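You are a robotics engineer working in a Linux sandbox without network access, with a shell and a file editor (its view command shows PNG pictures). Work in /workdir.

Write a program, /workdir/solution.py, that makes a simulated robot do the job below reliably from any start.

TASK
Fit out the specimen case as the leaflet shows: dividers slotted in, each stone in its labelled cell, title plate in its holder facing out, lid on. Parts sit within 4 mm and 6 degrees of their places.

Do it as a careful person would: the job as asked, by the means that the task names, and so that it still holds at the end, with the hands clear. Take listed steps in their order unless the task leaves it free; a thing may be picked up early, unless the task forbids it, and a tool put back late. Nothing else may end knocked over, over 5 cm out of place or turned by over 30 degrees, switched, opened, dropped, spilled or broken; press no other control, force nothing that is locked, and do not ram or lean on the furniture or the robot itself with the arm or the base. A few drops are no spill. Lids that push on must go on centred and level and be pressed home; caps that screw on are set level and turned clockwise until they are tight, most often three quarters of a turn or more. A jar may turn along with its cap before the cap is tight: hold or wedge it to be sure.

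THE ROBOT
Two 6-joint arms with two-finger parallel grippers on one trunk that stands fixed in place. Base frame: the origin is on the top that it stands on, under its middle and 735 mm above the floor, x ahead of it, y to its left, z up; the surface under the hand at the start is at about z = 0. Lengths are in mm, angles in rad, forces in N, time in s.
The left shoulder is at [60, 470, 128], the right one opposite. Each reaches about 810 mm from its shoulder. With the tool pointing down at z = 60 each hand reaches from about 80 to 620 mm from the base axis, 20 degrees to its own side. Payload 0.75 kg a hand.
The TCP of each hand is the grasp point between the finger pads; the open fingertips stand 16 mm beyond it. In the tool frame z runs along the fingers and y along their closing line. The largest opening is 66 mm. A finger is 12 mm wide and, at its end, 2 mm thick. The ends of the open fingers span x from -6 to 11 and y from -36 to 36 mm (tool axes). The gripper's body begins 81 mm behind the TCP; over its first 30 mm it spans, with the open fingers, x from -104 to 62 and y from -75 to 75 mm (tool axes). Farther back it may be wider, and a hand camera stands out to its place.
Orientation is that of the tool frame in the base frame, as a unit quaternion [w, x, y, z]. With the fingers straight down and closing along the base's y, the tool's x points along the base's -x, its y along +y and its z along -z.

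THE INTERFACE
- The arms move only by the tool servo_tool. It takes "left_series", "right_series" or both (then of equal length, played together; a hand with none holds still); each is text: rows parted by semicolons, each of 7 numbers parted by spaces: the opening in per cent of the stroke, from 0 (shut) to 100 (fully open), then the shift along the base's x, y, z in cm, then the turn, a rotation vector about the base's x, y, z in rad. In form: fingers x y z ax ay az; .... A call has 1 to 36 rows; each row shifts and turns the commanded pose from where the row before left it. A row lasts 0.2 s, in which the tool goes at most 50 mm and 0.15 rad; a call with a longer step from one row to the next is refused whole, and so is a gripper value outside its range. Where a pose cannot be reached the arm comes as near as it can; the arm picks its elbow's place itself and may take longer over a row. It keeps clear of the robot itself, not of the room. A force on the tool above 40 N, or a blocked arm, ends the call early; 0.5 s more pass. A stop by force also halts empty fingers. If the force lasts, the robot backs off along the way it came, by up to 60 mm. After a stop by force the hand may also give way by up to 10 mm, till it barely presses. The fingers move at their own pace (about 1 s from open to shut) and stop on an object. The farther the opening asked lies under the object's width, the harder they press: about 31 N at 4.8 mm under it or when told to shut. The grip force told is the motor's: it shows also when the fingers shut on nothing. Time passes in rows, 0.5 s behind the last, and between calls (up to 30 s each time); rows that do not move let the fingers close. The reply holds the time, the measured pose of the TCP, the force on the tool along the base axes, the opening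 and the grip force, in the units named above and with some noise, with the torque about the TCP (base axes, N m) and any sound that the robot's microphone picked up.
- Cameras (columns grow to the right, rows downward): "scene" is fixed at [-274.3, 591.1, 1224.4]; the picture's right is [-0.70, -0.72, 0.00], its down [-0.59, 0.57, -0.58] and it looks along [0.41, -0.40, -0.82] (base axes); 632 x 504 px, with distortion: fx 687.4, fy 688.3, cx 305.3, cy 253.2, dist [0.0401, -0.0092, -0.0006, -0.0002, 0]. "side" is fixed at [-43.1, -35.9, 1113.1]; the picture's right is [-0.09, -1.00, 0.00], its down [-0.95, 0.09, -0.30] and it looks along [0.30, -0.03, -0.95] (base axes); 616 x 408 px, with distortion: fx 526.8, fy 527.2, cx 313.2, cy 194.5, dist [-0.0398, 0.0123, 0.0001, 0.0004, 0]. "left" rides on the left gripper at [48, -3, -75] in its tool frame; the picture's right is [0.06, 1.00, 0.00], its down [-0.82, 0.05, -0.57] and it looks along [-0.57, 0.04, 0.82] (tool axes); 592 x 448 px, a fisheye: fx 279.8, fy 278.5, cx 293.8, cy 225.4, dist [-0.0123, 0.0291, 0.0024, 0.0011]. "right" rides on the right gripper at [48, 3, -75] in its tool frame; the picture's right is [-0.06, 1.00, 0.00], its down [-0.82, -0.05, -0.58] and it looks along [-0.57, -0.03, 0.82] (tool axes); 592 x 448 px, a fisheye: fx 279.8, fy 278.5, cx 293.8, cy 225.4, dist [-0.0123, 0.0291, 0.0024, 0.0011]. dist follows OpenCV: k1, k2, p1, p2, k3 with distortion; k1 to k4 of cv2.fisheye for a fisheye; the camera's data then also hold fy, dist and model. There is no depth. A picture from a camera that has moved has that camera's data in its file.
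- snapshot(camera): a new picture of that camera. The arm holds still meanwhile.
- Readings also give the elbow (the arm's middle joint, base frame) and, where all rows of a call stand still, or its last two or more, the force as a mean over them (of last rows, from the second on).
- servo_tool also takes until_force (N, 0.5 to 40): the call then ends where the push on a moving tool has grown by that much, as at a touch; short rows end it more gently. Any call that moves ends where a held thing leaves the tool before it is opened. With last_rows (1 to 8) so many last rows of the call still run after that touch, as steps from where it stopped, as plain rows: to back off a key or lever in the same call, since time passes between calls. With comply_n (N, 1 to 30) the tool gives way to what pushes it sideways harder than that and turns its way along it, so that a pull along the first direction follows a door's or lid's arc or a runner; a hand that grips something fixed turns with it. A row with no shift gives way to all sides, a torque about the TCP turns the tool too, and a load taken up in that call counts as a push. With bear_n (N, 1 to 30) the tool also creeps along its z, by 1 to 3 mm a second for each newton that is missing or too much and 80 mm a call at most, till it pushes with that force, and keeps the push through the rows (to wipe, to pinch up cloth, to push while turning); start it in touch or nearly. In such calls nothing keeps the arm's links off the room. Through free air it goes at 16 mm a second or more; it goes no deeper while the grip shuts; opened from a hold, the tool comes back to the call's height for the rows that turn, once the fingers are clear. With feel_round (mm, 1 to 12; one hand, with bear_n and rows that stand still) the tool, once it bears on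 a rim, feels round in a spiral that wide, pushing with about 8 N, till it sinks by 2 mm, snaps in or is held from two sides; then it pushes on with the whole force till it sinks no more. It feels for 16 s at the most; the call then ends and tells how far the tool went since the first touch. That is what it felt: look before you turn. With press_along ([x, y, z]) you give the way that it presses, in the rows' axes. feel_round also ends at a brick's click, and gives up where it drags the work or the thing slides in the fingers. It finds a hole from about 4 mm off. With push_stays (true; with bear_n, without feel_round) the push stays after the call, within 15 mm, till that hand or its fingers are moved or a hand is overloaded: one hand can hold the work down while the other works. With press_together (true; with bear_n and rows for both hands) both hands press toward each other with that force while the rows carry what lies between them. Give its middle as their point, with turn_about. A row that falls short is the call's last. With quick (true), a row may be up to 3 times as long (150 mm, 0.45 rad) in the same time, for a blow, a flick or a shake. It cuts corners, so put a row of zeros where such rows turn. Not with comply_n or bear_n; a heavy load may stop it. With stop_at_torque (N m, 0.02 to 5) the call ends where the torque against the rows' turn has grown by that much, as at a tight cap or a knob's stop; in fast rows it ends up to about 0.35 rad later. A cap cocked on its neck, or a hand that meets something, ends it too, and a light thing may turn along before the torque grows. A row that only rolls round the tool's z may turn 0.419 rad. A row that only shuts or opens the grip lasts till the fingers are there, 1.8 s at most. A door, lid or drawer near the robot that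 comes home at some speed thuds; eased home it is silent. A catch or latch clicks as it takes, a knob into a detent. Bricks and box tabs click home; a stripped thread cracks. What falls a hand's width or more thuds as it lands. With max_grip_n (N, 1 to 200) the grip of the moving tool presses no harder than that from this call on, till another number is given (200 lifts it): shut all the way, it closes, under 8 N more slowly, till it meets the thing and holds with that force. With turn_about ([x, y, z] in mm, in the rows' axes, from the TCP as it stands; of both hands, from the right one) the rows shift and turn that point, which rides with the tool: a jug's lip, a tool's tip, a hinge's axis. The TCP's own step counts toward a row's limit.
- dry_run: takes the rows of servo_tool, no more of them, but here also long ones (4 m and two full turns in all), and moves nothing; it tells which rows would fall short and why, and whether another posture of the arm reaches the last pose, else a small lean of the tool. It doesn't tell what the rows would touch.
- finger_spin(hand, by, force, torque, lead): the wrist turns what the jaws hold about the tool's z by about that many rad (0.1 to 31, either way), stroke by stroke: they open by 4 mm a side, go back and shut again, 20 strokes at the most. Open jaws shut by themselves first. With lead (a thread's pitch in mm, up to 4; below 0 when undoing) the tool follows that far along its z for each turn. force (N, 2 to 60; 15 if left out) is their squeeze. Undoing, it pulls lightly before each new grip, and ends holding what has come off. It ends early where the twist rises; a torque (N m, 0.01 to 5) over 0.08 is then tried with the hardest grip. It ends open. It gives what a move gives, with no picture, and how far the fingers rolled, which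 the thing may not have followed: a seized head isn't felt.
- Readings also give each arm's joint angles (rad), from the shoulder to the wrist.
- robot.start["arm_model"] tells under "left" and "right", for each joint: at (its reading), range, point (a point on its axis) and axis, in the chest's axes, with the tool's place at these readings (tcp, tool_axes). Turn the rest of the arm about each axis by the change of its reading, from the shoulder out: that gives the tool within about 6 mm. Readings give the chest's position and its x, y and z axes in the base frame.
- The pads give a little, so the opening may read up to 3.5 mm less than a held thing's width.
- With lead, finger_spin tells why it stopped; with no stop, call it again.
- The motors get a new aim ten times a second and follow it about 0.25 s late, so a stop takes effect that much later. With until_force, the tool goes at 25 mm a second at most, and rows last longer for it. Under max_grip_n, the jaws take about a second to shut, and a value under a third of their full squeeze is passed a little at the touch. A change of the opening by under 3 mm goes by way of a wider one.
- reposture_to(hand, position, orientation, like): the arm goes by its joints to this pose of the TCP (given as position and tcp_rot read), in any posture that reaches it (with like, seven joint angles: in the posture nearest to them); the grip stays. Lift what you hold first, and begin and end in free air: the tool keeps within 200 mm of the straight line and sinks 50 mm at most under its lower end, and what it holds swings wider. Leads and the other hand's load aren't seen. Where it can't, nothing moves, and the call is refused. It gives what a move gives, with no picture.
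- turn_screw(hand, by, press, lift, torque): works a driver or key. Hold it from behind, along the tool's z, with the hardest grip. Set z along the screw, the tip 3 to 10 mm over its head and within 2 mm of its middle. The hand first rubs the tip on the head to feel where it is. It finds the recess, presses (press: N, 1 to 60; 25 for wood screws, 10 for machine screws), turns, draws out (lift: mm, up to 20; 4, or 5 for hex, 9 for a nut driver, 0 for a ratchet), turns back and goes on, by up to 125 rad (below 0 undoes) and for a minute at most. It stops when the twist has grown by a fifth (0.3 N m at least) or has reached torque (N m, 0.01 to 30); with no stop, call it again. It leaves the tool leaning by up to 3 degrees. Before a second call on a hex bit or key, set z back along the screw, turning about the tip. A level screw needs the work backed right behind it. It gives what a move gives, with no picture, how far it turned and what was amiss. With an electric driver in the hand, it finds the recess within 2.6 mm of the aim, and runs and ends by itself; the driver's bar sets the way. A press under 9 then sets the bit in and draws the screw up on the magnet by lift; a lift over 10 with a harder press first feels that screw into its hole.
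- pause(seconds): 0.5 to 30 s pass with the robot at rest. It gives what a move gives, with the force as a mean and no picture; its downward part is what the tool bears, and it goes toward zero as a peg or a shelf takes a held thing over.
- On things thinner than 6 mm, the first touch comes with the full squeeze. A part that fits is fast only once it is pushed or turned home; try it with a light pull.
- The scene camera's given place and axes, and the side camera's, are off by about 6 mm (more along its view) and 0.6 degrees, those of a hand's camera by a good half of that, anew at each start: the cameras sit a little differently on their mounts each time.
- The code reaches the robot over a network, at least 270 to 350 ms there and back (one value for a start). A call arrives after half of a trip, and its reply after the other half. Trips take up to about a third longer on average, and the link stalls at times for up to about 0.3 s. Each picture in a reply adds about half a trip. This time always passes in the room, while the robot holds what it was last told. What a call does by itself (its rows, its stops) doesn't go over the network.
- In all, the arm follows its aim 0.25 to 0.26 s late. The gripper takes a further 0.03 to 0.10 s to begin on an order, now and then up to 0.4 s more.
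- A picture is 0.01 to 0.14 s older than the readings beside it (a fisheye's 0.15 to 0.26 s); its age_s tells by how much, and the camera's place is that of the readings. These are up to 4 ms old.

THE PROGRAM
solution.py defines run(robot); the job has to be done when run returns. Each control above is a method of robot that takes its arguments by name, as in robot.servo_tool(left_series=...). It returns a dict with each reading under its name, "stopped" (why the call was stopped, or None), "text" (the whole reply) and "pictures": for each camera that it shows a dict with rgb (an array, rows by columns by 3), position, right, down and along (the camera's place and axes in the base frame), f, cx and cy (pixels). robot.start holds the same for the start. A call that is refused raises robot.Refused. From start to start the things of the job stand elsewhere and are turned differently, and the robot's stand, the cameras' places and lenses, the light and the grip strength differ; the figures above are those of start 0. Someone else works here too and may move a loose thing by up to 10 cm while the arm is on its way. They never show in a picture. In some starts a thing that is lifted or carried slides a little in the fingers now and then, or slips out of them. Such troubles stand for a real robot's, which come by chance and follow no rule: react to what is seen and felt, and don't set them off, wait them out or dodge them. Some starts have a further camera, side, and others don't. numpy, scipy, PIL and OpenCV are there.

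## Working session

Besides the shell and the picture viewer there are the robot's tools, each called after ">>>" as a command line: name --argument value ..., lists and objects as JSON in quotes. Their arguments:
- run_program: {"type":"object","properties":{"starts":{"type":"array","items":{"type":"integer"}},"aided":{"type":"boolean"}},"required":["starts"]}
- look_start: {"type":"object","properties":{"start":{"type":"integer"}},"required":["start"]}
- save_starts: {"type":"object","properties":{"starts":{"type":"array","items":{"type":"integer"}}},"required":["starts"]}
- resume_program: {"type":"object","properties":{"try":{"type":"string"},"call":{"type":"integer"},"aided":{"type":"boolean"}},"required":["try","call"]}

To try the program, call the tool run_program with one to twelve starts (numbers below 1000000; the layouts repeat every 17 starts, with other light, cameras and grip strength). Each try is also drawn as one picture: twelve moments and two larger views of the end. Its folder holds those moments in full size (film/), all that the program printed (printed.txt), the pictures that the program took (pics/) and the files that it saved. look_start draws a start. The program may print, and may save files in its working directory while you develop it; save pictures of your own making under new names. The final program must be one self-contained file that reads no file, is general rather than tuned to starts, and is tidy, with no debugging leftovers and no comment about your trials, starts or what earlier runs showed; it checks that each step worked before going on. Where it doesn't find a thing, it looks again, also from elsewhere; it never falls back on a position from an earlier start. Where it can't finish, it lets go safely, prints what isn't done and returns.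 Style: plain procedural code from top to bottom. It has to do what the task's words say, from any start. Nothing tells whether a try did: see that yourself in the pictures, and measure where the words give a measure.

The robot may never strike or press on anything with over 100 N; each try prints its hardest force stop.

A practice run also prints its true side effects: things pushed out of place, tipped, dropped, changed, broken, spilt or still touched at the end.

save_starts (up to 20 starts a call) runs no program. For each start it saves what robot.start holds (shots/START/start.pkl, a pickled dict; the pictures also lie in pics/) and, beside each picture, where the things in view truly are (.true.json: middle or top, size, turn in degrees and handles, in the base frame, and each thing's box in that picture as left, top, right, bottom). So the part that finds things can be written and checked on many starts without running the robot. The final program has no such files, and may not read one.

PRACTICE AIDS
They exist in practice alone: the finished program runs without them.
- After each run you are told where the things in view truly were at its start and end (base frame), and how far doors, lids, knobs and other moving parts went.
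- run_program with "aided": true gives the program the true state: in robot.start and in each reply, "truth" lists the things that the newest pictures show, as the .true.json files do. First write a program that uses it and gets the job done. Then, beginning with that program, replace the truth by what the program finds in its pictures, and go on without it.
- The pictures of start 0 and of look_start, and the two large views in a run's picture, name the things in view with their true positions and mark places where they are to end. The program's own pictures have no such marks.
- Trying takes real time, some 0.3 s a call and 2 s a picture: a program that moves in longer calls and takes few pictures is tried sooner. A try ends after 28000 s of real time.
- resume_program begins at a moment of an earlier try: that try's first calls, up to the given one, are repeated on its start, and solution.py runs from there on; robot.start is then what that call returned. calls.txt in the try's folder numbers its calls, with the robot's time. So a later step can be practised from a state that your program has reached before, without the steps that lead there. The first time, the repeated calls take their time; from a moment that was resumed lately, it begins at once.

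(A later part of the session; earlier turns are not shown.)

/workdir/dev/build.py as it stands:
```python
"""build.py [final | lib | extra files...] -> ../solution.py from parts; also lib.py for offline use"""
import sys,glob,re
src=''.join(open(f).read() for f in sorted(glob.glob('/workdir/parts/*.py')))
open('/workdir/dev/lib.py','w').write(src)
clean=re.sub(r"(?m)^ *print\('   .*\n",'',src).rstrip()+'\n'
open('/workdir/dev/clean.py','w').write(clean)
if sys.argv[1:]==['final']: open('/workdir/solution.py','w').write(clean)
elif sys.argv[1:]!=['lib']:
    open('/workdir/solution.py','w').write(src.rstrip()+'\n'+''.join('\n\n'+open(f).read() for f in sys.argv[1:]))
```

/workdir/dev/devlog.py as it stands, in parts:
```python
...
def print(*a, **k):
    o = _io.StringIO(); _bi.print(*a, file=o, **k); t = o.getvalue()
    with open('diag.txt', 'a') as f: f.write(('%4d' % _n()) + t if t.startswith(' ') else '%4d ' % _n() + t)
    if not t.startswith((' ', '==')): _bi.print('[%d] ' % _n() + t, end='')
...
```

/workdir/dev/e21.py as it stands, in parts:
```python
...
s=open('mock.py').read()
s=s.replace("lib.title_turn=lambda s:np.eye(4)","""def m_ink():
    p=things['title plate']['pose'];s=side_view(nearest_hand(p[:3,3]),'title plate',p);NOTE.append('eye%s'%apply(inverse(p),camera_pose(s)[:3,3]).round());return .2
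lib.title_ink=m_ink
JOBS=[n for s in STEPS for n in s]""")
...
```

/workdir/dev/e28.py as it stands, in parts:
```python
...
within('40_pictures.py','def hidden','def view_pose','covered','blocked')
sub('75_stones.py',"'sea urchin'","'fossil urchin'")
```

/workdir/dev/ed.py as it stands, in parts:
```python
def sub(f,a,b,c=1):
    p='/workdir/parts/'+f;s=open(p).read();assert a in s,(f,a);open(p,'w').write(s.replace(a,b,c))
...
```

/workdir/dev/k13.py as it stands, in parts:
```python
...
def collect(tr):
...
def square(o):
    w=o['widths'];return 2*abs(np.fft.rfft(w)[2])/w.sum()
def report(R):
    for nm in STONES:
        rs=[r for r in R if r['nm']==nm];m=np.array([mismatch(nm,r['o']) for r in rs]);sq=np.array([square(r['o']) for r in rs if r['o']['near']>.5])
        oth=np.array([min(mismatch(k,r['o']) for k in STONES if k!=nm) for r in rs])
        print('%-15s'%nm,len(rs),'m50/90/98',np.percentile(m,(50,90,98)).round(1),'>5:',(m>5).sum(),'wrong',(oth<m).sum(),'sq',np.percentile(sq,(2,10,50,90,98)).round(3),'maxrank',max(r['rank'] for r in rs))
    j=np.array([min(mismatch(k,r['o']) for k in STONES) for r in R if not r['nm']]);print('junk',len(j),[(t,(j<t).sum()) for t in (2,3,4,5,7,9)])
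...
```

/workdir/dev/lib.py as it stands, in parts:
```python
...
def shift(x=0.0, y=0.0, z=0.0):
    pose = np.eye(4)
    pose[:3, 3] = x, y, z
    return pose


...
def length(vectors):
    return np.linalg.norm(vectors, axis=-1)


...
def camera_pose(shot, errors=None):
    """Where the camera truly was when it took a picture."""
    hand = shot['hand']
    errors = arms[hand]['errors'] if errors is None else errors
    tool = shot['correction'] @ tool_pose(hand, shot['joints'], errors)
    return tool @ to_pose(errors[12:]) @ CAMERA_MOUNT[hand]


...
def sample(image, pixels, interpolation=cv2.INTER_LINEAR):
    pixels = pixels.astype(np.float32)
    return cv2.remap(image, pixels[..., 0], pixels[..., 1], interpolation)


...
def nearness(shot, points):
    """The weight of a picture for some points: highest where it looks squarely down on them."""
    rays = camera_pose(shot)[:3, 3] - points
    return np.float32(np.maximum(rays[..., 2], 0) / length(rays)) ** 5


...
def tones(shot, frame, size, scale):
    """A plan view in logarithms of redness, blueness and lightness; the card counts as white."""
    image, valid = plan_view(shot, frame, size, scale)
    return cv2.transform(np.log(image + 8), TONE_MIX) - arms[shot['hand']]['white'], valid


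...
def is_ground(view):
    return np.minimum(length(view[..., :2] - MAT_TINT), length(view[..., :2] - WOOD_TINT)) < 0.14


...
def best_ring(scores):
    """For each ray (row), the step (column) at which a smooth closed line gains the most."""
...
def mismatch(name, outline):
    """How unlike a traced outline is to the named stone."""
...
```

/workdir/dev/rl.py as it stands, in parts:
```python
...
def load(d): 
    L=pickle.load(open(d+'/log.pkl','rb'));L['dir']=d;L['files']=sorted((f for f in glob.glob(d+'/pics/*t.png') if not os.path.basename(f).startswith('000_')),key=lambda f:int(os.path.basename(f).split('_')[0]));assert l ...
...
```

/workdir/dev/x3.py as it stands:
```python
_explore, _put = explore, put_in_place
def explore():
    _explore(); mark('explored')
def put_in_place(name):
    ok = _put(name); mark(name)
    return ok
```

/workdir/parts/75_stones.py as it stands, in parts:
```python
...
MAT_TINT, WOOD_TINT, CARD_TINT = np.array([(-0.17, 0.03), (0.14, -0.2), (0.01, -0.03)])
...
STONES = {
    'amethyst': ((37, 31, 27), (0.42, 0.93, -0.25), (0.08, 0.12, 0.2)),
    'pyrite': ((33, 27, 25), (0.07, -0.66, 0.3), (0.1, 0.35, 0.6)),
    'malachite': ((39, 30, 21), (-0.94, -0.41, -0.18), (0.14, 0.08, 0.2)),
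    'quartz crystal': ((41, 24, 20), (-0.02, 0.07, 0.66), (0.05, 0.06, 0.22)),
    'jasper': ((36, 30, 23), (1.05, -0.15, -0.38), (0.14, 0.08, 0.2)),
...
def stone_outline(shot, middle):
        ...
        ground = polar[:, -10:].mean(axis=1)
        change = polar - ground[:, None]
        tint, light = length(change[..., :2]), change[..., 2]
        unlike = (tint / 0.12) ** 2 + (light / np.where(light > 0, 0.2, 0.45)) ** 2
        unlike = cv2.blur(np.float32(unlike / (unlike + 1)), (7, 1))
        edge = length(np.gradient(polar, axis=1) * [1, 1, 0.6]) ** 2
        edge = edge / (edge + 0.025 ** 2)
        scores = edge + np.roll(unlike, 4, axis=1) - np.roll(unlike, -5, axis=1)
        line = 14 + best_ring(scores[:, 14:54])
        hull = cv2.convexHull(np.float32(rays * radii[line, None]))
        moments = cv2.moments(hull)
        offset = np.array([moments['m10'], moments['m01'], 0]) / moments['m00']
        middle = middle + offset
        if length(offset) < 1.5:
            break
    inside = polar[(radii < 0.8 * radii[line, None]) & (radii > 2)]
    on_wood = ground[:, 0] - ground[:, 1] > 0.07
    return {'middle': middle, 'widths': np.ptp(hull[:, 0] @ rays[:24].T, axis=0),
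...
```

View /workdir/v/a.png

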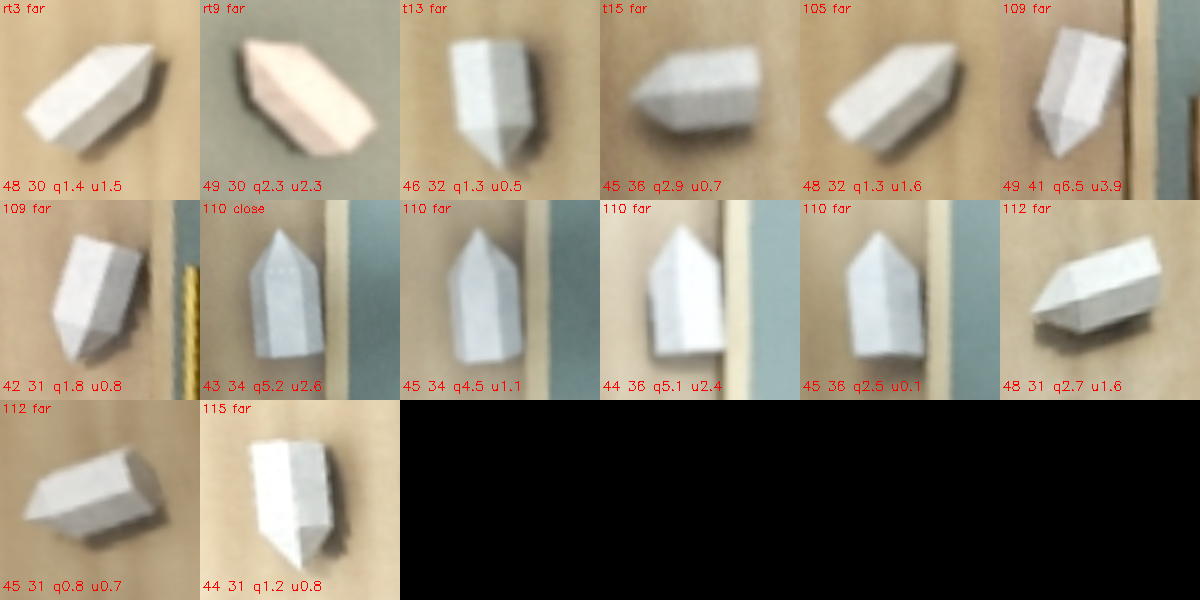

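```bash
cd /workdir/dev; export OMP_NUM_THREADS=1; cat > k18.py <<'E'
from k13 import *
def make(w,mode):
  def tr(shot, middle):
    angles, radii = np.arange(48) * np.pi / 24, np.arange(0, 32, 0.5)
    rays = np.c_[np.cos(angles), np.sin(angles)]
    for _ in range(3):
        view, valid = tones(shot, shift(*middle), (66, 66), 0.5)
        pixels = 65.5 + 2 * rays[:, None] * radii[:, None]
        polar = sample(cv2.GaussianBlur(view, (0, 0), 1.2), pixels)
        valid = sample(np.uint8(valid), pixels, cv2.INTER_NEAREST) > 0
        if valid[:, :40].mean() < 0.97:
            return None
        ground = polar[:, -10:].mean(axis=1)
        change = polar - ground[:, None]
        tint, light = length(change[..., :2]), change[..., 2]
        unlike = (tint / 0.12) ** 2 + (light / np.where(light > 0, 0.2, 0.45)) ** 2
        unlike = cv2.blur(np.float32(unlike / (unlike + 1)), (7, 1))
        edge = length(np.gradient(polar, axis=1) * [1, 1, 0.6]) ** 2
        edge = edge / (edge + 0.025 ** 2)
        scores = edge + np.roll(unlike, 4, axis=1) - np.roll(unlike, -5, axis=1)
        own=np.median(polar[:,4:16,:2],axis=(0,1))
        do=length(polar[...,:2]-own)
        dg=np.minimum(length(polar[...,:2]-MAT_TINT),length(polar[...,:2]-WOOD_TINT))
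        if mode==0:
            leak=(do-dg>0.07)&(dg<0.14)
        else:
            leak=np.clip((do-dg-0.02)/0.1,0,1)*(dg<0.16)
        scores2=scores-w*np.cumsum(leak,axis=1)
        line = 14 + best_ring(scores2[:, 14:54])
        hull = cv2.convexHull(np.float32(rays * radii[line, None]))
        moments = cv2.moments(hull)
        offset = np.array([moments['m10'], moments['m01'], 0]) / moments['m00']
        middle = middle + offset
        if length(offset) < 1.5:
            break
    inside = polar[(radii < 0.8 * radii[line, None]) & (radii > 2)]
    on_wood = ground[:, 0] - ground[:, 1] > 0.07
    return {'middle': middle, 'widths': np.ptp(hull[:, 0] @ rays[:24].T, axis=0),
            'near': nearness(shot, middle), 'eye': camera_pose(shot)[:3, 3],
            'closed': np.sort(scores[np.arange(48), line])[:32].mean(),
            'free': is_ground(ground).mean(),
            'tone': np.median(inside, axis=0) - (0, 0, np.median(ground[:, 2] - 0.3 * on_wood))}
  return tr
np.set_printoptions(precision=3)
w,mode=float(sys.argv[1]),int(sys.argv[2])
R=collect(make(w,mode));pickle.dump(R,open('/tmp/k18_%s_%s.pkl'%(w,mode),'wb'));print(w,mode);report(R)
E
(python k18.py 0.1 1 > /tmp/o1 &  python k18.py 0.25 1 > /tmp/o2; wait); cat /tmp/o1 /tmp/o2
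cat > k19.py <<'E'
from k13 import *
N=list(STONES)
def ev(R,m=mismatch,use_close=True,lim=8):
    out=[];junkmin=[]
    for run in dict.fromkeys(r['run'] for r in R):
        S=[]
        for rank in range(50):
            rs=[r for r in R if r['run']==run and r['rank']==rank]
            seen=[r['o'] for r in rs if r['kind']=='close'][:use_close]+[r['o'] for r in rs if r['kind']=='far'][:3]
            if not seen or any(length(seen[0]['middle']-s[1][0]['middle'])<18 for s in S): continue
            c=np.array([[m(k,o) for k in N] for o in seen]);w=np.array([o['near']/length(o['eye']-o['middle'])**3 for o in seen])
            c=np.average(c,0,w)
            if c.min()<9: S.append((rs[0]['nm'],seen,c))
        C=np.c_[np.array([s[2] for s in S]).T,np.full((12,12),float(lim))]
        a,b=linear_sum_assignment(C);tot=C[a,b].sum()
        for i,j in zip(a,b):
            C2=C.copy();C2[i,j]=99;x,y=linear_sum_assignment(C2);mg=C2[x,y].sum()-tot
            ok=j<len(S) and S[j][0]==N[i]
            out.append((mg if ok else -mg-.01,run[-3:],N[i],C[i,j]))
        junkmin+=[s[2].min() for s in S if not s[0]]
    out.sort();print(' ',[(round(float(o[0]),1),o[1],o[2][:6]) for o in out[:9]],'true max',np.sort([o[3] for o in out])[-4:].round(1),'junk',np.sort(junkmin)[:4].round(1),(np.array(junkmin)<8).sum())
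for f in sys.argv[1:]:
    R=pickle.load(open(f,'rb'));print(f)
    for cl in (1,0): ev(R,use_close=cl)
    print('  conf',np.sort([mismatch(r['nm'],r['o']) for r in R if r['kind']=='conf'])[-8:].round(1))
E
python k19.py /tmp/k13.pkl /tmp/k18_*.pkl
```

```text
0.1 1
amethyst        175 m50/90/98 [0.9 2.1 3.3] >5: 2 wrong 0 sq [0.013 0.02  0.031 0.038 0.041] maxrank 4
pyrite          188 m50/90/98 [2.8 4.6 7.9] >5: 13 wrong 39 sq [0.03  0.048 0.068 0.077 0.079] maxrank 9
malachite       155 m50/90/98 [0.7 1.5 1.7] >5: 0 wrong 0 sq [0.017 0.024 0.029 0.037 0.039] maxrank 5
quartz crystal  162 m50/90/98 [0.1 1.  1.9] >5: 0 wrong 2 sq [0.029 0.032 0.041 0.048 0.05 ] maxrank 10
jasper          171 m50/90/98 [0.9 1.8 2.2] >5: 0 wrong 0 sq [0.015 0.023 0.03  0.035 0.037] maxrank 4
ammonite        171 m50/90/98 [ 0.6  2.2 16.5] >5: 8 wrong 8 sq [0.001 0.003 0.007 0.014 0.024] maxrank 28
sodalite        161 m50/90/98 [1.  5.1 6.5] >5: 17 wrong 0 sq [0.006 0.018 0.03  0.04  0.042] maxrank 5
sulphur         165 m50/90/98 [1.  1.9 2.8] >5: 0 wrong 0 sq [0.002 0.004 0.029 0.041 0.046] maxrank 7
obsidian        161 m50/90/98 [2.5 5.6 9.2] >5: 25 wrong 15 sq [0.008 0.015 0.026 0.041 0.048] maxrank 7
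rose quartz     126 m50/90/98 [0.6 1.5 3.1] >5: 1 wrong 0 sq [0.007 0.012 0.021 0.032 0.041] maxrank 11
fossil urchin   153 m50/90/98 [ 0.6  5.2 19.4] >5: 16 wrong 14 sq [0.001 0.002 0.008 0.016 0.038] maxrank 13
carnelian       161 m50/90/98 [1.1 1.9 3.4] >5: 0 wrong 0 sq [0.018 0.023 0.032 0.04  0.042] maxrank 7
junk 2959 [(2, np.int64(0)), (3, np.int64(0)), (4, np.int64(4)), (5, np.int64(6)), (7, np.int64(36)), (9, np.int64(154))]
0.25 1
amethyst        175 m50/90/98 [0.9 2.1 3.3] >5: 2 wrong 0 sq [0.013 0.02  0.031 0.038 0.041] maxrank 4
pyrite          188 m50/90/98 [2.8 5.1 8.8] >5: 21 wrong 40 sq [0.024 0.047 0.068 0.079 0.083] maxrank 9
malachite       155 m50/90/98 [0.7 1.5 1.8] >5: 0 wrong 0 sq [0.017 0.024 0.029 0.037 0.039] maxrank 5
quartz crystal  162 m50/90/98 [0.1 1.  1.9] >5: 0 wrong 0 sq [0.032 0.034 0.042 0.049 0.053] maxrank 10
jasper          171 m50/90/98 [0.9 1.7 2.1] >5: 0 wrong 0 sq [0.014 0.022 0.03  0.035 0.037] maxrank 4
ammonite        172 m50/90/98 [ 0.5  3.2 17. ] >5: 16 wrong 15 sq [0.001 0.003 0.007 0.017 0.029] maxrank 28
sodalite        161 m50/90/98 [1.  5.  6.6] >5: 17 wrong 0 sq [0.006 0.018 0.03  0.039 0.042] maxrank 5
sulphur         165 m50/90/98 [1.  1.9 2.8] >5: 0 wrong 0 sq [0.002 0.004 0.029 0.042 0.046] maxrank 7
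obsidian        161 m50/90/98 [ 4.6  8.7 10.7] >5: 60 wrong 19 sq [0.012 0.021 0.034 0.063 0.072] maxrank 7
rose quartz     126 m50/90/98 [0.5 1.5 3.1] >5: 1 wrong 0 sq [0.007 0.011 0.021 0.033 0.039] maxrank 11
fossil urchin   153 m50/90/98 [ 0.8 15.6 20.2] >5: 19 wrong 17 sq [0.001 0.003 0.007 0.014 0.037] maxrank 13
carnelian       161 m50/90/98 [1.1 1.9 3.5] >5: 0 wrong 0 sq [0.023 0.028 0.037 0.044 0.046] maxrank 7
junk 2959 [(2, np.int64(0)), (3, np.int64(0)), (4, np.int64(3)), (5, np.int64(5)), (7, np.int64(20)), (9, np.int64(93))]
/tmp/k13.pkl
  [(-0.0, 't12', 'amethy'), (1.5, '105', 'pyrite'), (2.1, 'rt9', 'pyrite'), (2.7, '111', 'pyrite'), (2.7, '111', 'sulphu'), (3.1, 'rt9', 'sulphu'), (3.1, '110', 'quartz'), (3.2, '110', 'fossil'), (3.3, '100', 'pyrite')] true max [4.8 4.9 5.3 8. ] junk [6.1 6.8 6.8 6.8] 8
  [(-2.7, '110', 'fossil'), (-0.0, '110', 'quartz'), (-0.0, 't12', 'amethy'), (-0.0, 't16', 'fossil'), (1.9, '102', 'obsidi'), (1.9, '109', 'fossil'), (1.9, '109', 'quartz'), (2.2, 't14', 'pyrite'), (2.2, 't14', 'sulphu')] true max [5.7 8.  8.  8. ] junk [3.7 4.1 6.4 6.5] 12
  conf [4.9 5.  5.1 5.2 5.4 5.4 5.6 5.8]
/tmp/k18_0.1_1.pkl
  [(-0.0, '118', 'obsidi'), (-0.0, '119', 'ammoni'), (-0.0, 't12', 'amethy'), (-0.0, 't12', 'pyrite'), (0.6, 't13', 'obsidi'), (1.9, 't12', 'sulphu'), (1.9, 't16', 'fossil'), (2.3, '119', 'obsidi'), (2.4, '101', 'obsidi')] true max [8. 8. 8. 8.] junk [7.1 8.6 8.7 8.9] 1
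  [(-0.6, '102', 'obsidi'), (-0.0, '114', 'pyrite'), (-0.0, '118', 'fossil'), (-0.0, '119', 'ammoni'), (-0.0, 't12', 'amethy'), (-0.0, 't16', 'fossil'), (0.6, 't13', 'obsidi'), (0.7, '118', 'obsidi'), (0.9, 't12', 'pyrite')] true max [8. 8. 8. 8.] junk [3.4 4.1 6.3 6.6] 7
  conf [5.1 5.1 5.1 5.4 5.6 5.6 6.1 6.2]
/tmp/k18_0.25_1.pkl
  [(-0.0, '102', 'ammoni'), (-0.0, '118', 'obsidi'), (-0.0, '119', 'ammoni'), (-0.0, 't12', 'amethy'), (-0.0, 't12', 'pyrite'), (-0.0, 't13', 'obsidi'), (0.0, '101', 'obsidi'), (0.1, 'rt6', 'pyrite'), (0.8, 'rt9', 'obsidi')] true max [8. 8. 8. 8.] junk [8.4 8.5 8.7 8.7] 0
  [(-0.2, '102', 'obsidi'), (-0.0, '102', 'ammoni'), (-0.0, '114', 'pyrite'), (-0.0, '118', 'fossil'), (-0.0, '118', 'obsidi'), (-0.0, '119', 'ammoni'), (-0.0, 't12', 'amethy'), (-0.0, 't12', 'fossil'), (-0.0, 't13', 'obsidi')] true max [8. 8. 8. 8.] junk [4.1 4.2 6.3 7.1] 4
  conf [5.4 5.6 5.6 6.2 6.3 6.6 7.5 8.5]
```

```bash
cd /workdir/dev; export OMP_NUM_THREADS=1; python - <<'E'
s=open('k18.py').read()
s=s.replace("""        else:
            leak=np.clip((do-dg-0.02)/0.1,0,1)*(dg<0.16)
""","""        elif mode==1:
            leak=np.clip((do-dg-0.02)/0.1,0,1)*(dg<0.16)
        elif mode==2:
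            dw=length(polar[...,:2]-WOOD_TINT)
            leak=(dw<0.12)*(length(own-WOOD_TINT)>0.24)
        elif mode==3:
            dw=length(polar[...,:2]-WOOD_TINT)
            leak=(dw<0.14)&(do>0.2)
""")
open('k18.py','w').write(s)
E
(python k18.py 0.2 2 > /tmp/o1 &  python k18.py 0.2 3 > /tmp/o2; wait); cat /tmp/o1 /tmp/o2;python k19.py /tmp/k18_0.2_*.pkl
```

```text
0.2 2
amethyst        175 m50/90/98 [1.  2.4 3.4] >5: 2 wrong 0 sq [0.012 0.017 0.03  0.037 0.038] maxrank 4
pyrite          188 m50/90/98 [2.9 4.8 7.2] >5: 14 wrong 45 sq [0.031 0.045 0.064 0.075 0.081] maxrank 9
malachite       155 m50/90/98 [0.8 1.6 1.8] >5: 0 wrong 0 sq [0.015 0.023 0.028 0.035 0.039] maxrank 5
quartz crystal  162 m50/90/98 [0.1 1.1 1.9] >5: 0 wrong 2 sq [0.03  0.033 0.04  0.047 0.05 ] maxrank 10
jasper          171 m50/90/98 [1.1 2.2 3.2] >5: 0 wrong 0 sq [0.014 0.019 0.028 0.033 0.035] maxrank 4
ammonite        171 m50/90/98 [0.8 1.9 2.8] >5: 2 wrong 1 sq [0.001 0.003 0.007 0.014 0.018] maxrank 28
sodalite        161 m50/90/98 [1.2 4.2 5.9] >5: 8 wrong 0 sq [0.014 0.017 0.028 0.037 0.039] maxrank 5
sulphur         165 m50/90/98 [1.1 2.3 2.9] >5: 0 wrong 0 sq [0.002 0.006 0.026 0.04  0.047] maxrank 7
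obsidian        161 m50/90/98 [3.3 6.6 9. ] >5: 34 wrong 11 sq [0.007 0.016 0.03  0.059 0.071] maxrank 7
rose quartz     126 m50/90/98 [0.6 1.8 3.1] >5: 1 wrong 0 sq [0.006 0.008 0.021 0.03  0.036] maxrank 11
fossil urchin   153 m50/90/98 [ 0.6  3.1 16.9] >5: 12 wrong 10 sq [0.001 0.003 0.007 0.018 0.029] maxrank 13
carnelian       161 m50/90/98 [1.  1.9 3.6] >5: 0 wrong 0 sq [0.023 0.026 0.035 0.043 0.045] maxrank 7
junk 2957 [(2, np.int64(1)), (3, np.int64(2)), (4, np.int64(6)), (5, np.int64(16)), (7, np.int64(93)), (9, np.int64(235))]
0.2 3
amethyst        175 m50/90/98 [1.  2.4 3.4] >5: 1 wrong 0 sq [0.012 0.017 0.031 0.037 0.04 ] maxrank 4
pyrite          188 m50/90/98 [2.9 4.8 7.5] >5: 15 wrong 45 sq [0.035 0.043 0.065 0.077 0.081] maxrank 9
malachite       155 m50/90/98 [0.8 1.6 1.8] >5: 0 wrong 0 sq [0.015 0.022 0.028 0.036 0.037] maxrank 5
quartz crystal  162 m50/90/98 [0.1 1.2 1.9] >5: 1 wrong 3 sq [0.029 0.033 0.041 0.047 0.05 ] maxrank 10
jasper          171 m50/90/98 [1.1 2.1 3.2] >5: 0 wrong 0 sq [0.013 0.019 0.029 0.034 0.035] maxrank 4
ammonite        171 m50/90/98 [0.6 1.7 3. ] >5: 2 wrong 1 sq [0.001 0.003 0.007 0.014 0.019] maxrank 28
sodalite        161 m50/90/98 [1.2 4.2 5.9] >5: 8 wrong 0 sq [0.014 0.019 0.028 0.037 0.04 ] maxrank 5
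sulphur         165 m50/90/98 [1.  2.3 2.9] >5: 0 wrong 0 sq [0.002 0.006 0.026 0.041 0.047] maxrank 7
obsidian        161 m50/90/98 [3.6 7.2 9.7] >5: 40 wrong 12 sq [0.01  0.019 0.029 0.062 0.071] maxrank 7
rose quartz     126 m50/90/98 [0.6 1.7 3.1] >5: 1 wrong 0 sq [0.008 0.01  0.022 0.032 0.039] maxrank 11
fossil urchin   153 m50/90/98 [ 0.6  3.1 16.7] >5: 12 wrong 9 sq [0.001 0.002 0.006 0.018 0.029] maxrank 13
carnelian       161 m50/90/98 [1.  1.9 3.6] >5: 0 wrong 0 sq [0.023 0.026 0.036 0.043 0.047] maxrank 7
junk 2957 [(2, np.int64(1)), (3, np.int64(2)), (4, np.int64(5)), (5, np.int64(13)), (7, np.int64(71)), (9, np.int64(214))]
/tmp/k18_0.2_2.pkl
  [(-0.0, 't12', 'amethy'), (0.4, '118', 'obsidi'), (0.5, 't13', 'obsidi'), (0.7, '101', 'obsidi'), (1.4, 'rt9', 'obsidi'), (1.4, 't16', 'obsidi'), (1.9, '119', 'obsidi'), (2.1, 'rt9', 'pyrite'), (2.6, '102', 'obsidi')] true max [7.3 7.5 7.6 8. ] junk [6.1 6.8 6.8 7.1] 7
  [(-0.4, '102', 'obsidi'), (-0.0, '118', 'obsidi'), (-0.0, 't12', 'amethy'), (-0.0, 't16', 'fossil'), (0.2, '110', 'fossil'), (0.5, 't16', 'obsidi'), (0.5, 't13', 'obsidi'), (0.7, '101', 'obsidi'), (1.4, 'rt9', 'obsidi')] true max [7.8 8.  8.  8. ] junk [3.7 4.1 6.4 6.5] 9
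  conf [5.  5.1 5.1 5.4 5.6 5.6 6.1 6.1]
/tmp/k18_0.2_3.pkl
  [(-0.0, '118', 'obsidi'), (-0.0, 'rt6', 'pyrite'), (-0.0, 't12', 'amethy'), (-0.0, 't13', 'obsidi'), (0.3, '101', 'obsidi'), (1.0, 'rt9', 'obsidi'), (1.1, '119', 'obsidi'), (1.1, 't16', 'obsidi'), (1.9, '111', 'obsidi')] true max [8. 8. 8. 8.] junk [6.4 6.7 6.7 7. ] 7
  [(-0.4, '102', 'obsidi'), (-0.0, '118', 'obsidi'), (-0.0, 't12', 'amethy'), (-0.0, 't13', 'obsidi'), (-0.0, 't16', 'fossil'), (0.1, 't16', 'obsidi'), (0.2, '110', 'fossil'), (0.3, '101', 'obsidi'), (0.7, '119', 'obsidi')] true max [8. 8. 8. 8.] junk [3.7 4.1 6.4 6.5] 10
  conf [5.1 5.3 5.4 5.6 6.  6.1 6.3 6.4]
```

```bash
cd /workdir/dev; export OMP_NUM_THREADS=1; python - <<'E'
s=open('k18.py').read()
if 'mode==4' not in s:
    s=s.replace("""        scores2=""","""        elif mode==4:
            dw=length(polar[...,:2]-WOOD_TINT)
            own3=np.median(polar[:,4:16],axis=(0,1))
            leak=(dw<0.12)*(length(own-WOOD_TINT)>0.24)*(own3[2]>np.median(ground[:,2])-0.3)
        scores2=""")
    open('k18.py','w').write(s)
E
python k18.py 0.2 4 ;python k19.py /tmp/k18_0.2_4.pkl
```

```text
0.2 4
amethyst        175 m50/90/98 [1.1 2.6 3.4] >5: 2 wrong 0 sq [0.013 0.016 0.029 0.037 0.038] maxrank 4
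pyrite          188 m50/90/98 [3.  4.9 7.1] >5: 16 wrong 47 sq [0.029 0.041 0.064 0.075 0.081] maxrank 9
malachite       155 m50/90/98 [0.8 1.6 2.8] >5: 0 wrong 0 sq [0.015 0.022 0.028 0.034 0.037] maxrank 5
quartz crystal  162 m50/90/98 [0.1 1.1 1.9] >5: 0 wrong 2 sq [0.03  0.033 0.04  0.047 0.05 ] maxrank 10
jasper          171 m50/90/98 [1.1 2.3 3.3] >5: 0 wrong 0 sq [0.013 0.019 0.028 0.032 0.035] maxrank 4
ammonite        171 m50/90/98 [0.8 1.9 2.8] >5: 2 wrong 1 sq [0.001 0.003 0.007 0.014 0.018] maxrank 28
sodalite        161 m50/90/98 [1.2 4.2 5.9] >5: 8 wrong 0 sq [0.014 0.017 0.028 0.037 0.039] maxrank 5
sulphur         165 m50/90/98 [1.1 2.3 2.9] >5: 0 wrong 0 sq [0.002 0.006 0.026 0.04  0.047] maxrank 7
obsidian        161 m50/90/98 [0.8 3.3 9. ] >5: 12 wrong 9 sq [0.006 0.016 0.026 0.034 0.041] maxrank 7
rose quartz     126 m50/90/98 [0.6 1.8 3.1] >5: 1 wrong 0 sq [0.006 0.008 0.021 0.03  0.036] maxrank 11
fossil urchin   153 m50/90/98 [ 0.6  3.1 16.7] >5: 11 wrong 9 sq [0.001 0.003 0.007 0.018 0.029] maxrank 13
carnelian       161 m50/90/98 [1.  2.1 4.4] >5: 1 wrong 0 sq [0.018 0.024 0.035 0.044 0.045] maxrank 7
junk 2957 [(2, np.int64(1)), (3, np.int64(2)), (4, np.int64(6)), (5, np.int64(18)), (7, np.int64(99)), (9, np.int64(250))]
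/tmp/k18_0.2_4.pkl
  [(-0.0, 't12', 'amethy'), (1.1, 't13', 'obsidi'), (1.4, '101', 'obsidi'), (1.5, '105', 'pyrite'), (2.1, 'rt9', 'pyrite'), (2.8, '111', 'pyrite'), (2.8, '111', 'sulphu'), (2.9, '102', 'obsidi'), (2.9, 't16', 'obsidi')] true max [5.3 6.6 6.9 8. ] junk [6.1 6.8 6.8 6.8] 8
  [(-0.4, '102', 'obsidi'), (-0.0, '118', 'obsidi'), (-0.0, 't12', 'amethy'), (-0.0, 't16', 'fossil'), (0.2, '110', 'fossil'), (1.1, 't13', 'obsidi'), (1.4, '101', 'obsidi'), (1.4, 't16', 'obsidi'), (2.2, 't14', 'pyrite')] true max [7.8 8.  8.  8. ] junk [3.7 4.1 6.4 6.5] 12
  conf [4.9 5.  5.1 5.1 5.4 5.6 5.8 6.1]
```

```bash
cd /workdir/dev; export OMP_NUM_THREADS=1; sed -i 's/\*(own3\[2\]>np.median(ground\[:,2\])-0.3)/*(np.percentile(polar[:,4:20,2],25)>np.median(ground[:,2]))/' k18.py; python k18.py 0.2 4 | egrep "quartz|obsid|junk|pyr|urch"; cat >> k19.py <<'E'
    SQ=dict.fromkeys(N,.028);SQ.update({'pyrite':.064,'fossil urchin':.007,'ammonite':.007,'quartz crystal':.04,'carnelian':.035,'rose quartz':.021})
    for sg in (.015,):
        def m1(k,o):
            blur=(2+6*(1-o['near']))/3
            return mismatch(k,o)+3*np.log1p(((square(o)-SQ[k])/sg/blur)**2/5)
        for cl in (1,0): ev(R,m1,use_close=cl)
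        print('  conf',np.sort([m1(r['nm'],r['o']) for r in R if r['kind']=='conf'])[-8:].round(1))
E
python k19.py /tmp/k18_0.2_4.pkl
```

```text
pyrite          188 m50/90/98 [3.  4.9 7.1] >5: 16 wrong 47 sq [0.028 0.041 0.064 0.075 0.08 ] maxrank 9
quartz crystal  162 m50/90/98 [0.1 1.2 2.2] >5: 0 wrong 4 sq [0.03  0.033 0.04  0.047 0.05 ] maxrank 10
obsidian        161 m50/90/98 [0.8 2.3 3.3] >5: 0 wrong 0 sq [0.006 0.016 0.026 0.033 0.041] maxrank 7
rose quartz     126 m50/90/98 [0.6 1.9 3.4] >5: 1 wrong 0 sq [0.006 0.008 0.021 0.03  0.036] maxrank 11
fossil urchin   153 m50/90/98 [ 0.6  3.1 16.7] >5: 11 wrong 9 sq [0.001 0.003 0.006 0.018 0.029] maxrank 13
junk 2956 [(2, np.int64(1)), (3, np.int64(2)), (4, np.int64(6)), (5, np.int64(19)), (7, np.int64(109)), (9, np.int64(276))]
/tmp/k18_0.2_4.pkl
  [(-0.0, 't12', 'amethy'), (1.5, '105', 'pyrite'), (2.1, 'rt9', 'pyrite'), (2.8, '111', 'pyrite'), (2.8, '111', 'sulphu'), (3.1, 'rt9', 'sulphu'), (3.3, '100', 'pyrite'), (3.3, '100', 'sulphu'), (3.4, 't12', 'pyrite')] true max [4.6 4.8 5.3 8. ] junk [6.1 6.8 6.8 6.8] 8
  [(-0.0, 't12', 'amethy'), (-0.0, 't16', 'fossil'), (0.2, '110', 'fossil'), (1.9, '102', 'obsidi'), (2.2, 't14', 'pyrite'), (2.2, 't14', 'sulphu'), (2.3, 't15', 'ammoni'), (2.5, '118', 'fossil'), (2.6, '104', 'pyrite')] true max [5.7 7.8 8.  8. ] junk [3.7 4.1 6.4 6.5] 12
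  conf [4.9 5.  5.1 5.2 5.4 5.6 5.8 6.1]
  [(-1.0, '105', 'pyrite'), (-0.0, 't12', 'amethy'), (0.2, 'rt9', 'pyrite'), (1.5, 'rt3', 'pyrite'), (2.7, '111', 'pyrite'), (3.0, '104', 'pyrite'), (3.0, '119', 'carnel'), (3.1, 't12', 'pyrite'), (3.3, '119', 'pyrite')] true max [6.5 6.8 7.  8. ] junk [6.6 7.  7.  7.4] 5
  [(-0.0, '110', 'fossil'), (-0.0, 't12', 'amethy'), (-0.0, 't16', 'fossil'), (1.0, 'rt9', 'pyrite'), (1.3, '102', 'obsidi'), (2.0, 'rt3', 'pyrite'), (2.2, 't15', 'ammoni'), (2.4, '118', 'fossil'), (2.6, '105', 'pyrite')] true max [7. 8. 8. 8.] junk [4.1 4.5 6.6 7. ] 7
  conf [5.1 5.2 5.3 5.4 5.6 6.4 7.1 8.1]
```

```bash
cd /workdir/dev; export OMP_NUM_THREADS=1; cat ed.py; cat > e29.py <<'E'
from ed import *
sub('75_stones.py',"""        line = 14 + best_ring(scores[:, 14:54])
""","""        # Beside a pale stone, what has the tint of wood is a shadow or the border of the mat.
        woody = length(polar[..., :2] - WOOD_TINT)
        pale = np.percentile(polar[:, 4:20, 2], 25) > np.median(ground[:, 2])
        overshoot = np.cumsum(woody < 0.12, axis=1) * (pale and np.median(woody[:, 4:16]) > 0.24)
        line = 14 + best_ring((scores - 0.2 * overshoot)[:, 14:54])
""")
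E
python e29.py; python build.py lib; python k13.py; python k19.py /tmp/k13.pkl | head -4; python build.py x3.py devlog.py
```

```text
def sub(f,a,b,c=1):
    p='/workdir/parts/'+f;s=open(p).read();assert a in s,(f,a);open(p,'w').write(s.replace(a,b,c))
def between(f,a,b,new):
    p='/workdir/parts/'+f;s=open(p).read();i=s.index(a);j=s.index(b,i) if b else len(s);open(p,'w').write(s[:i]+new+s[j:])
amethyst        175 m50/90/98 [1.1 2.6 3.4] >5: 2 wrong 0 sq [0.013 0.016 0.029 0.037 0.038] maxrank 4
pyrite          188 m50/90/98 [3.  4.9 7.1] >5: 16 wrong 47 sq [0.028 0.041 0.064 0.075 0.08 ] maxrank 9
malachite       155 m50/90/98 [0.9 1.7 2.9] >5: 0 wrong 0 sq [0.016 0.022 0.028 0.034 0.037] maxrank 5
quartz crystal  162 m50/90/98 [0.1 1.2 2.2] >5: 0 wrong 4 sq [0.03  0.033 0.04  0.047 0.05 ] maxrank 10
jasper          171 m50/90/98 [1.1 2.3 3.3] >5: 0 wrong 0 sq [0.013 0.019 0.028 0.032 0.035] maxrank 4
ammonite        171 m50/90/98 [0.8 1.9 2.8] >5: 2 wrong 1 sq [0.001 0.003 0.007 0.014 0.018] maxrank 28
sodalite        161 m50/90/98 [1.2 4.2 5.9] >5: 8 wrong 0 sq [0.011 0.017 0.028 0.039 0.04 ] maxrank 5
sulphur         165 m50/90/98 [1.1 2.4 2.9] >5: 0 wrong 0 sq [0.002 0.006 0.026 0.041 0.046] maxrank 7
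obsidian        161 m50/90/98 [0.8 2.3 3.3] >5: 0 wrong 0 sq [0.006 0.016 0.026 0.033 0.041] maxrank 7
rose quartz     126 m50/90/98 [0.6 1.9 3.4] >5: 1 wrong 0 sq [0.006 0.008 0.021 0.03  0.036] maxrank 11
fossil urchin   153 m50/90/98 [ 0.6  3.1 16.7] >5: 11 wrong 9 sq [0.001 0.003 0.006 0.018 0.029] maxrank 13
carnelian       161 m50/90/98 [1.3 3.5 5.7] >5: 5 wrong 1 sq [0.014 0.023 0.033 0.043 0.045] maxrank 7
junk 2956 [(2, np.int64(1)), (3, np.int64(2)), (4, np.int64(6)), (5, np.int64(19)), (7, np.int64(109)), (9, np.int64(276))]
/tmp/k13.pkl
  [(-0.0, 't12', 'amethy'), (1.5, '105', 'pyrite'), (2.1, 'rt9', 'pyrite'), (2.8, '111', 'pyrite'), (2.8, '111', 'sulphu'), (3.1, 'rt9', 'sulphu'), (3.3, '100', 'pyrite'), (3.3, '100', 'sulphu'), (3.4, 't12', 'pyrite')] true max [4.6 4.8 5.3 8. ] junk [6.1 6.8 6.8 6.8] 8
  [(-0.0, 't12', 'amethy'), (-0.0, 't16', 'fossil'), (0.2, '110', 'fossil'), (1.9, '102', 'obsidi'), (2.2, 't14', 'pyrite'), (2.2, 't14', 'sulphu'), (2.3, 't15', 'ammoni'), (2.5, '118', 'fossil'), (2.6, '104', 'pyrite')] true max [5.7 7.8 8.  8. ] junk [3.7 4.1 6.4 6.5] 12
  conf [4.9 5.  5.1 5.2 5.4 5.6 5.8 6.1]
```

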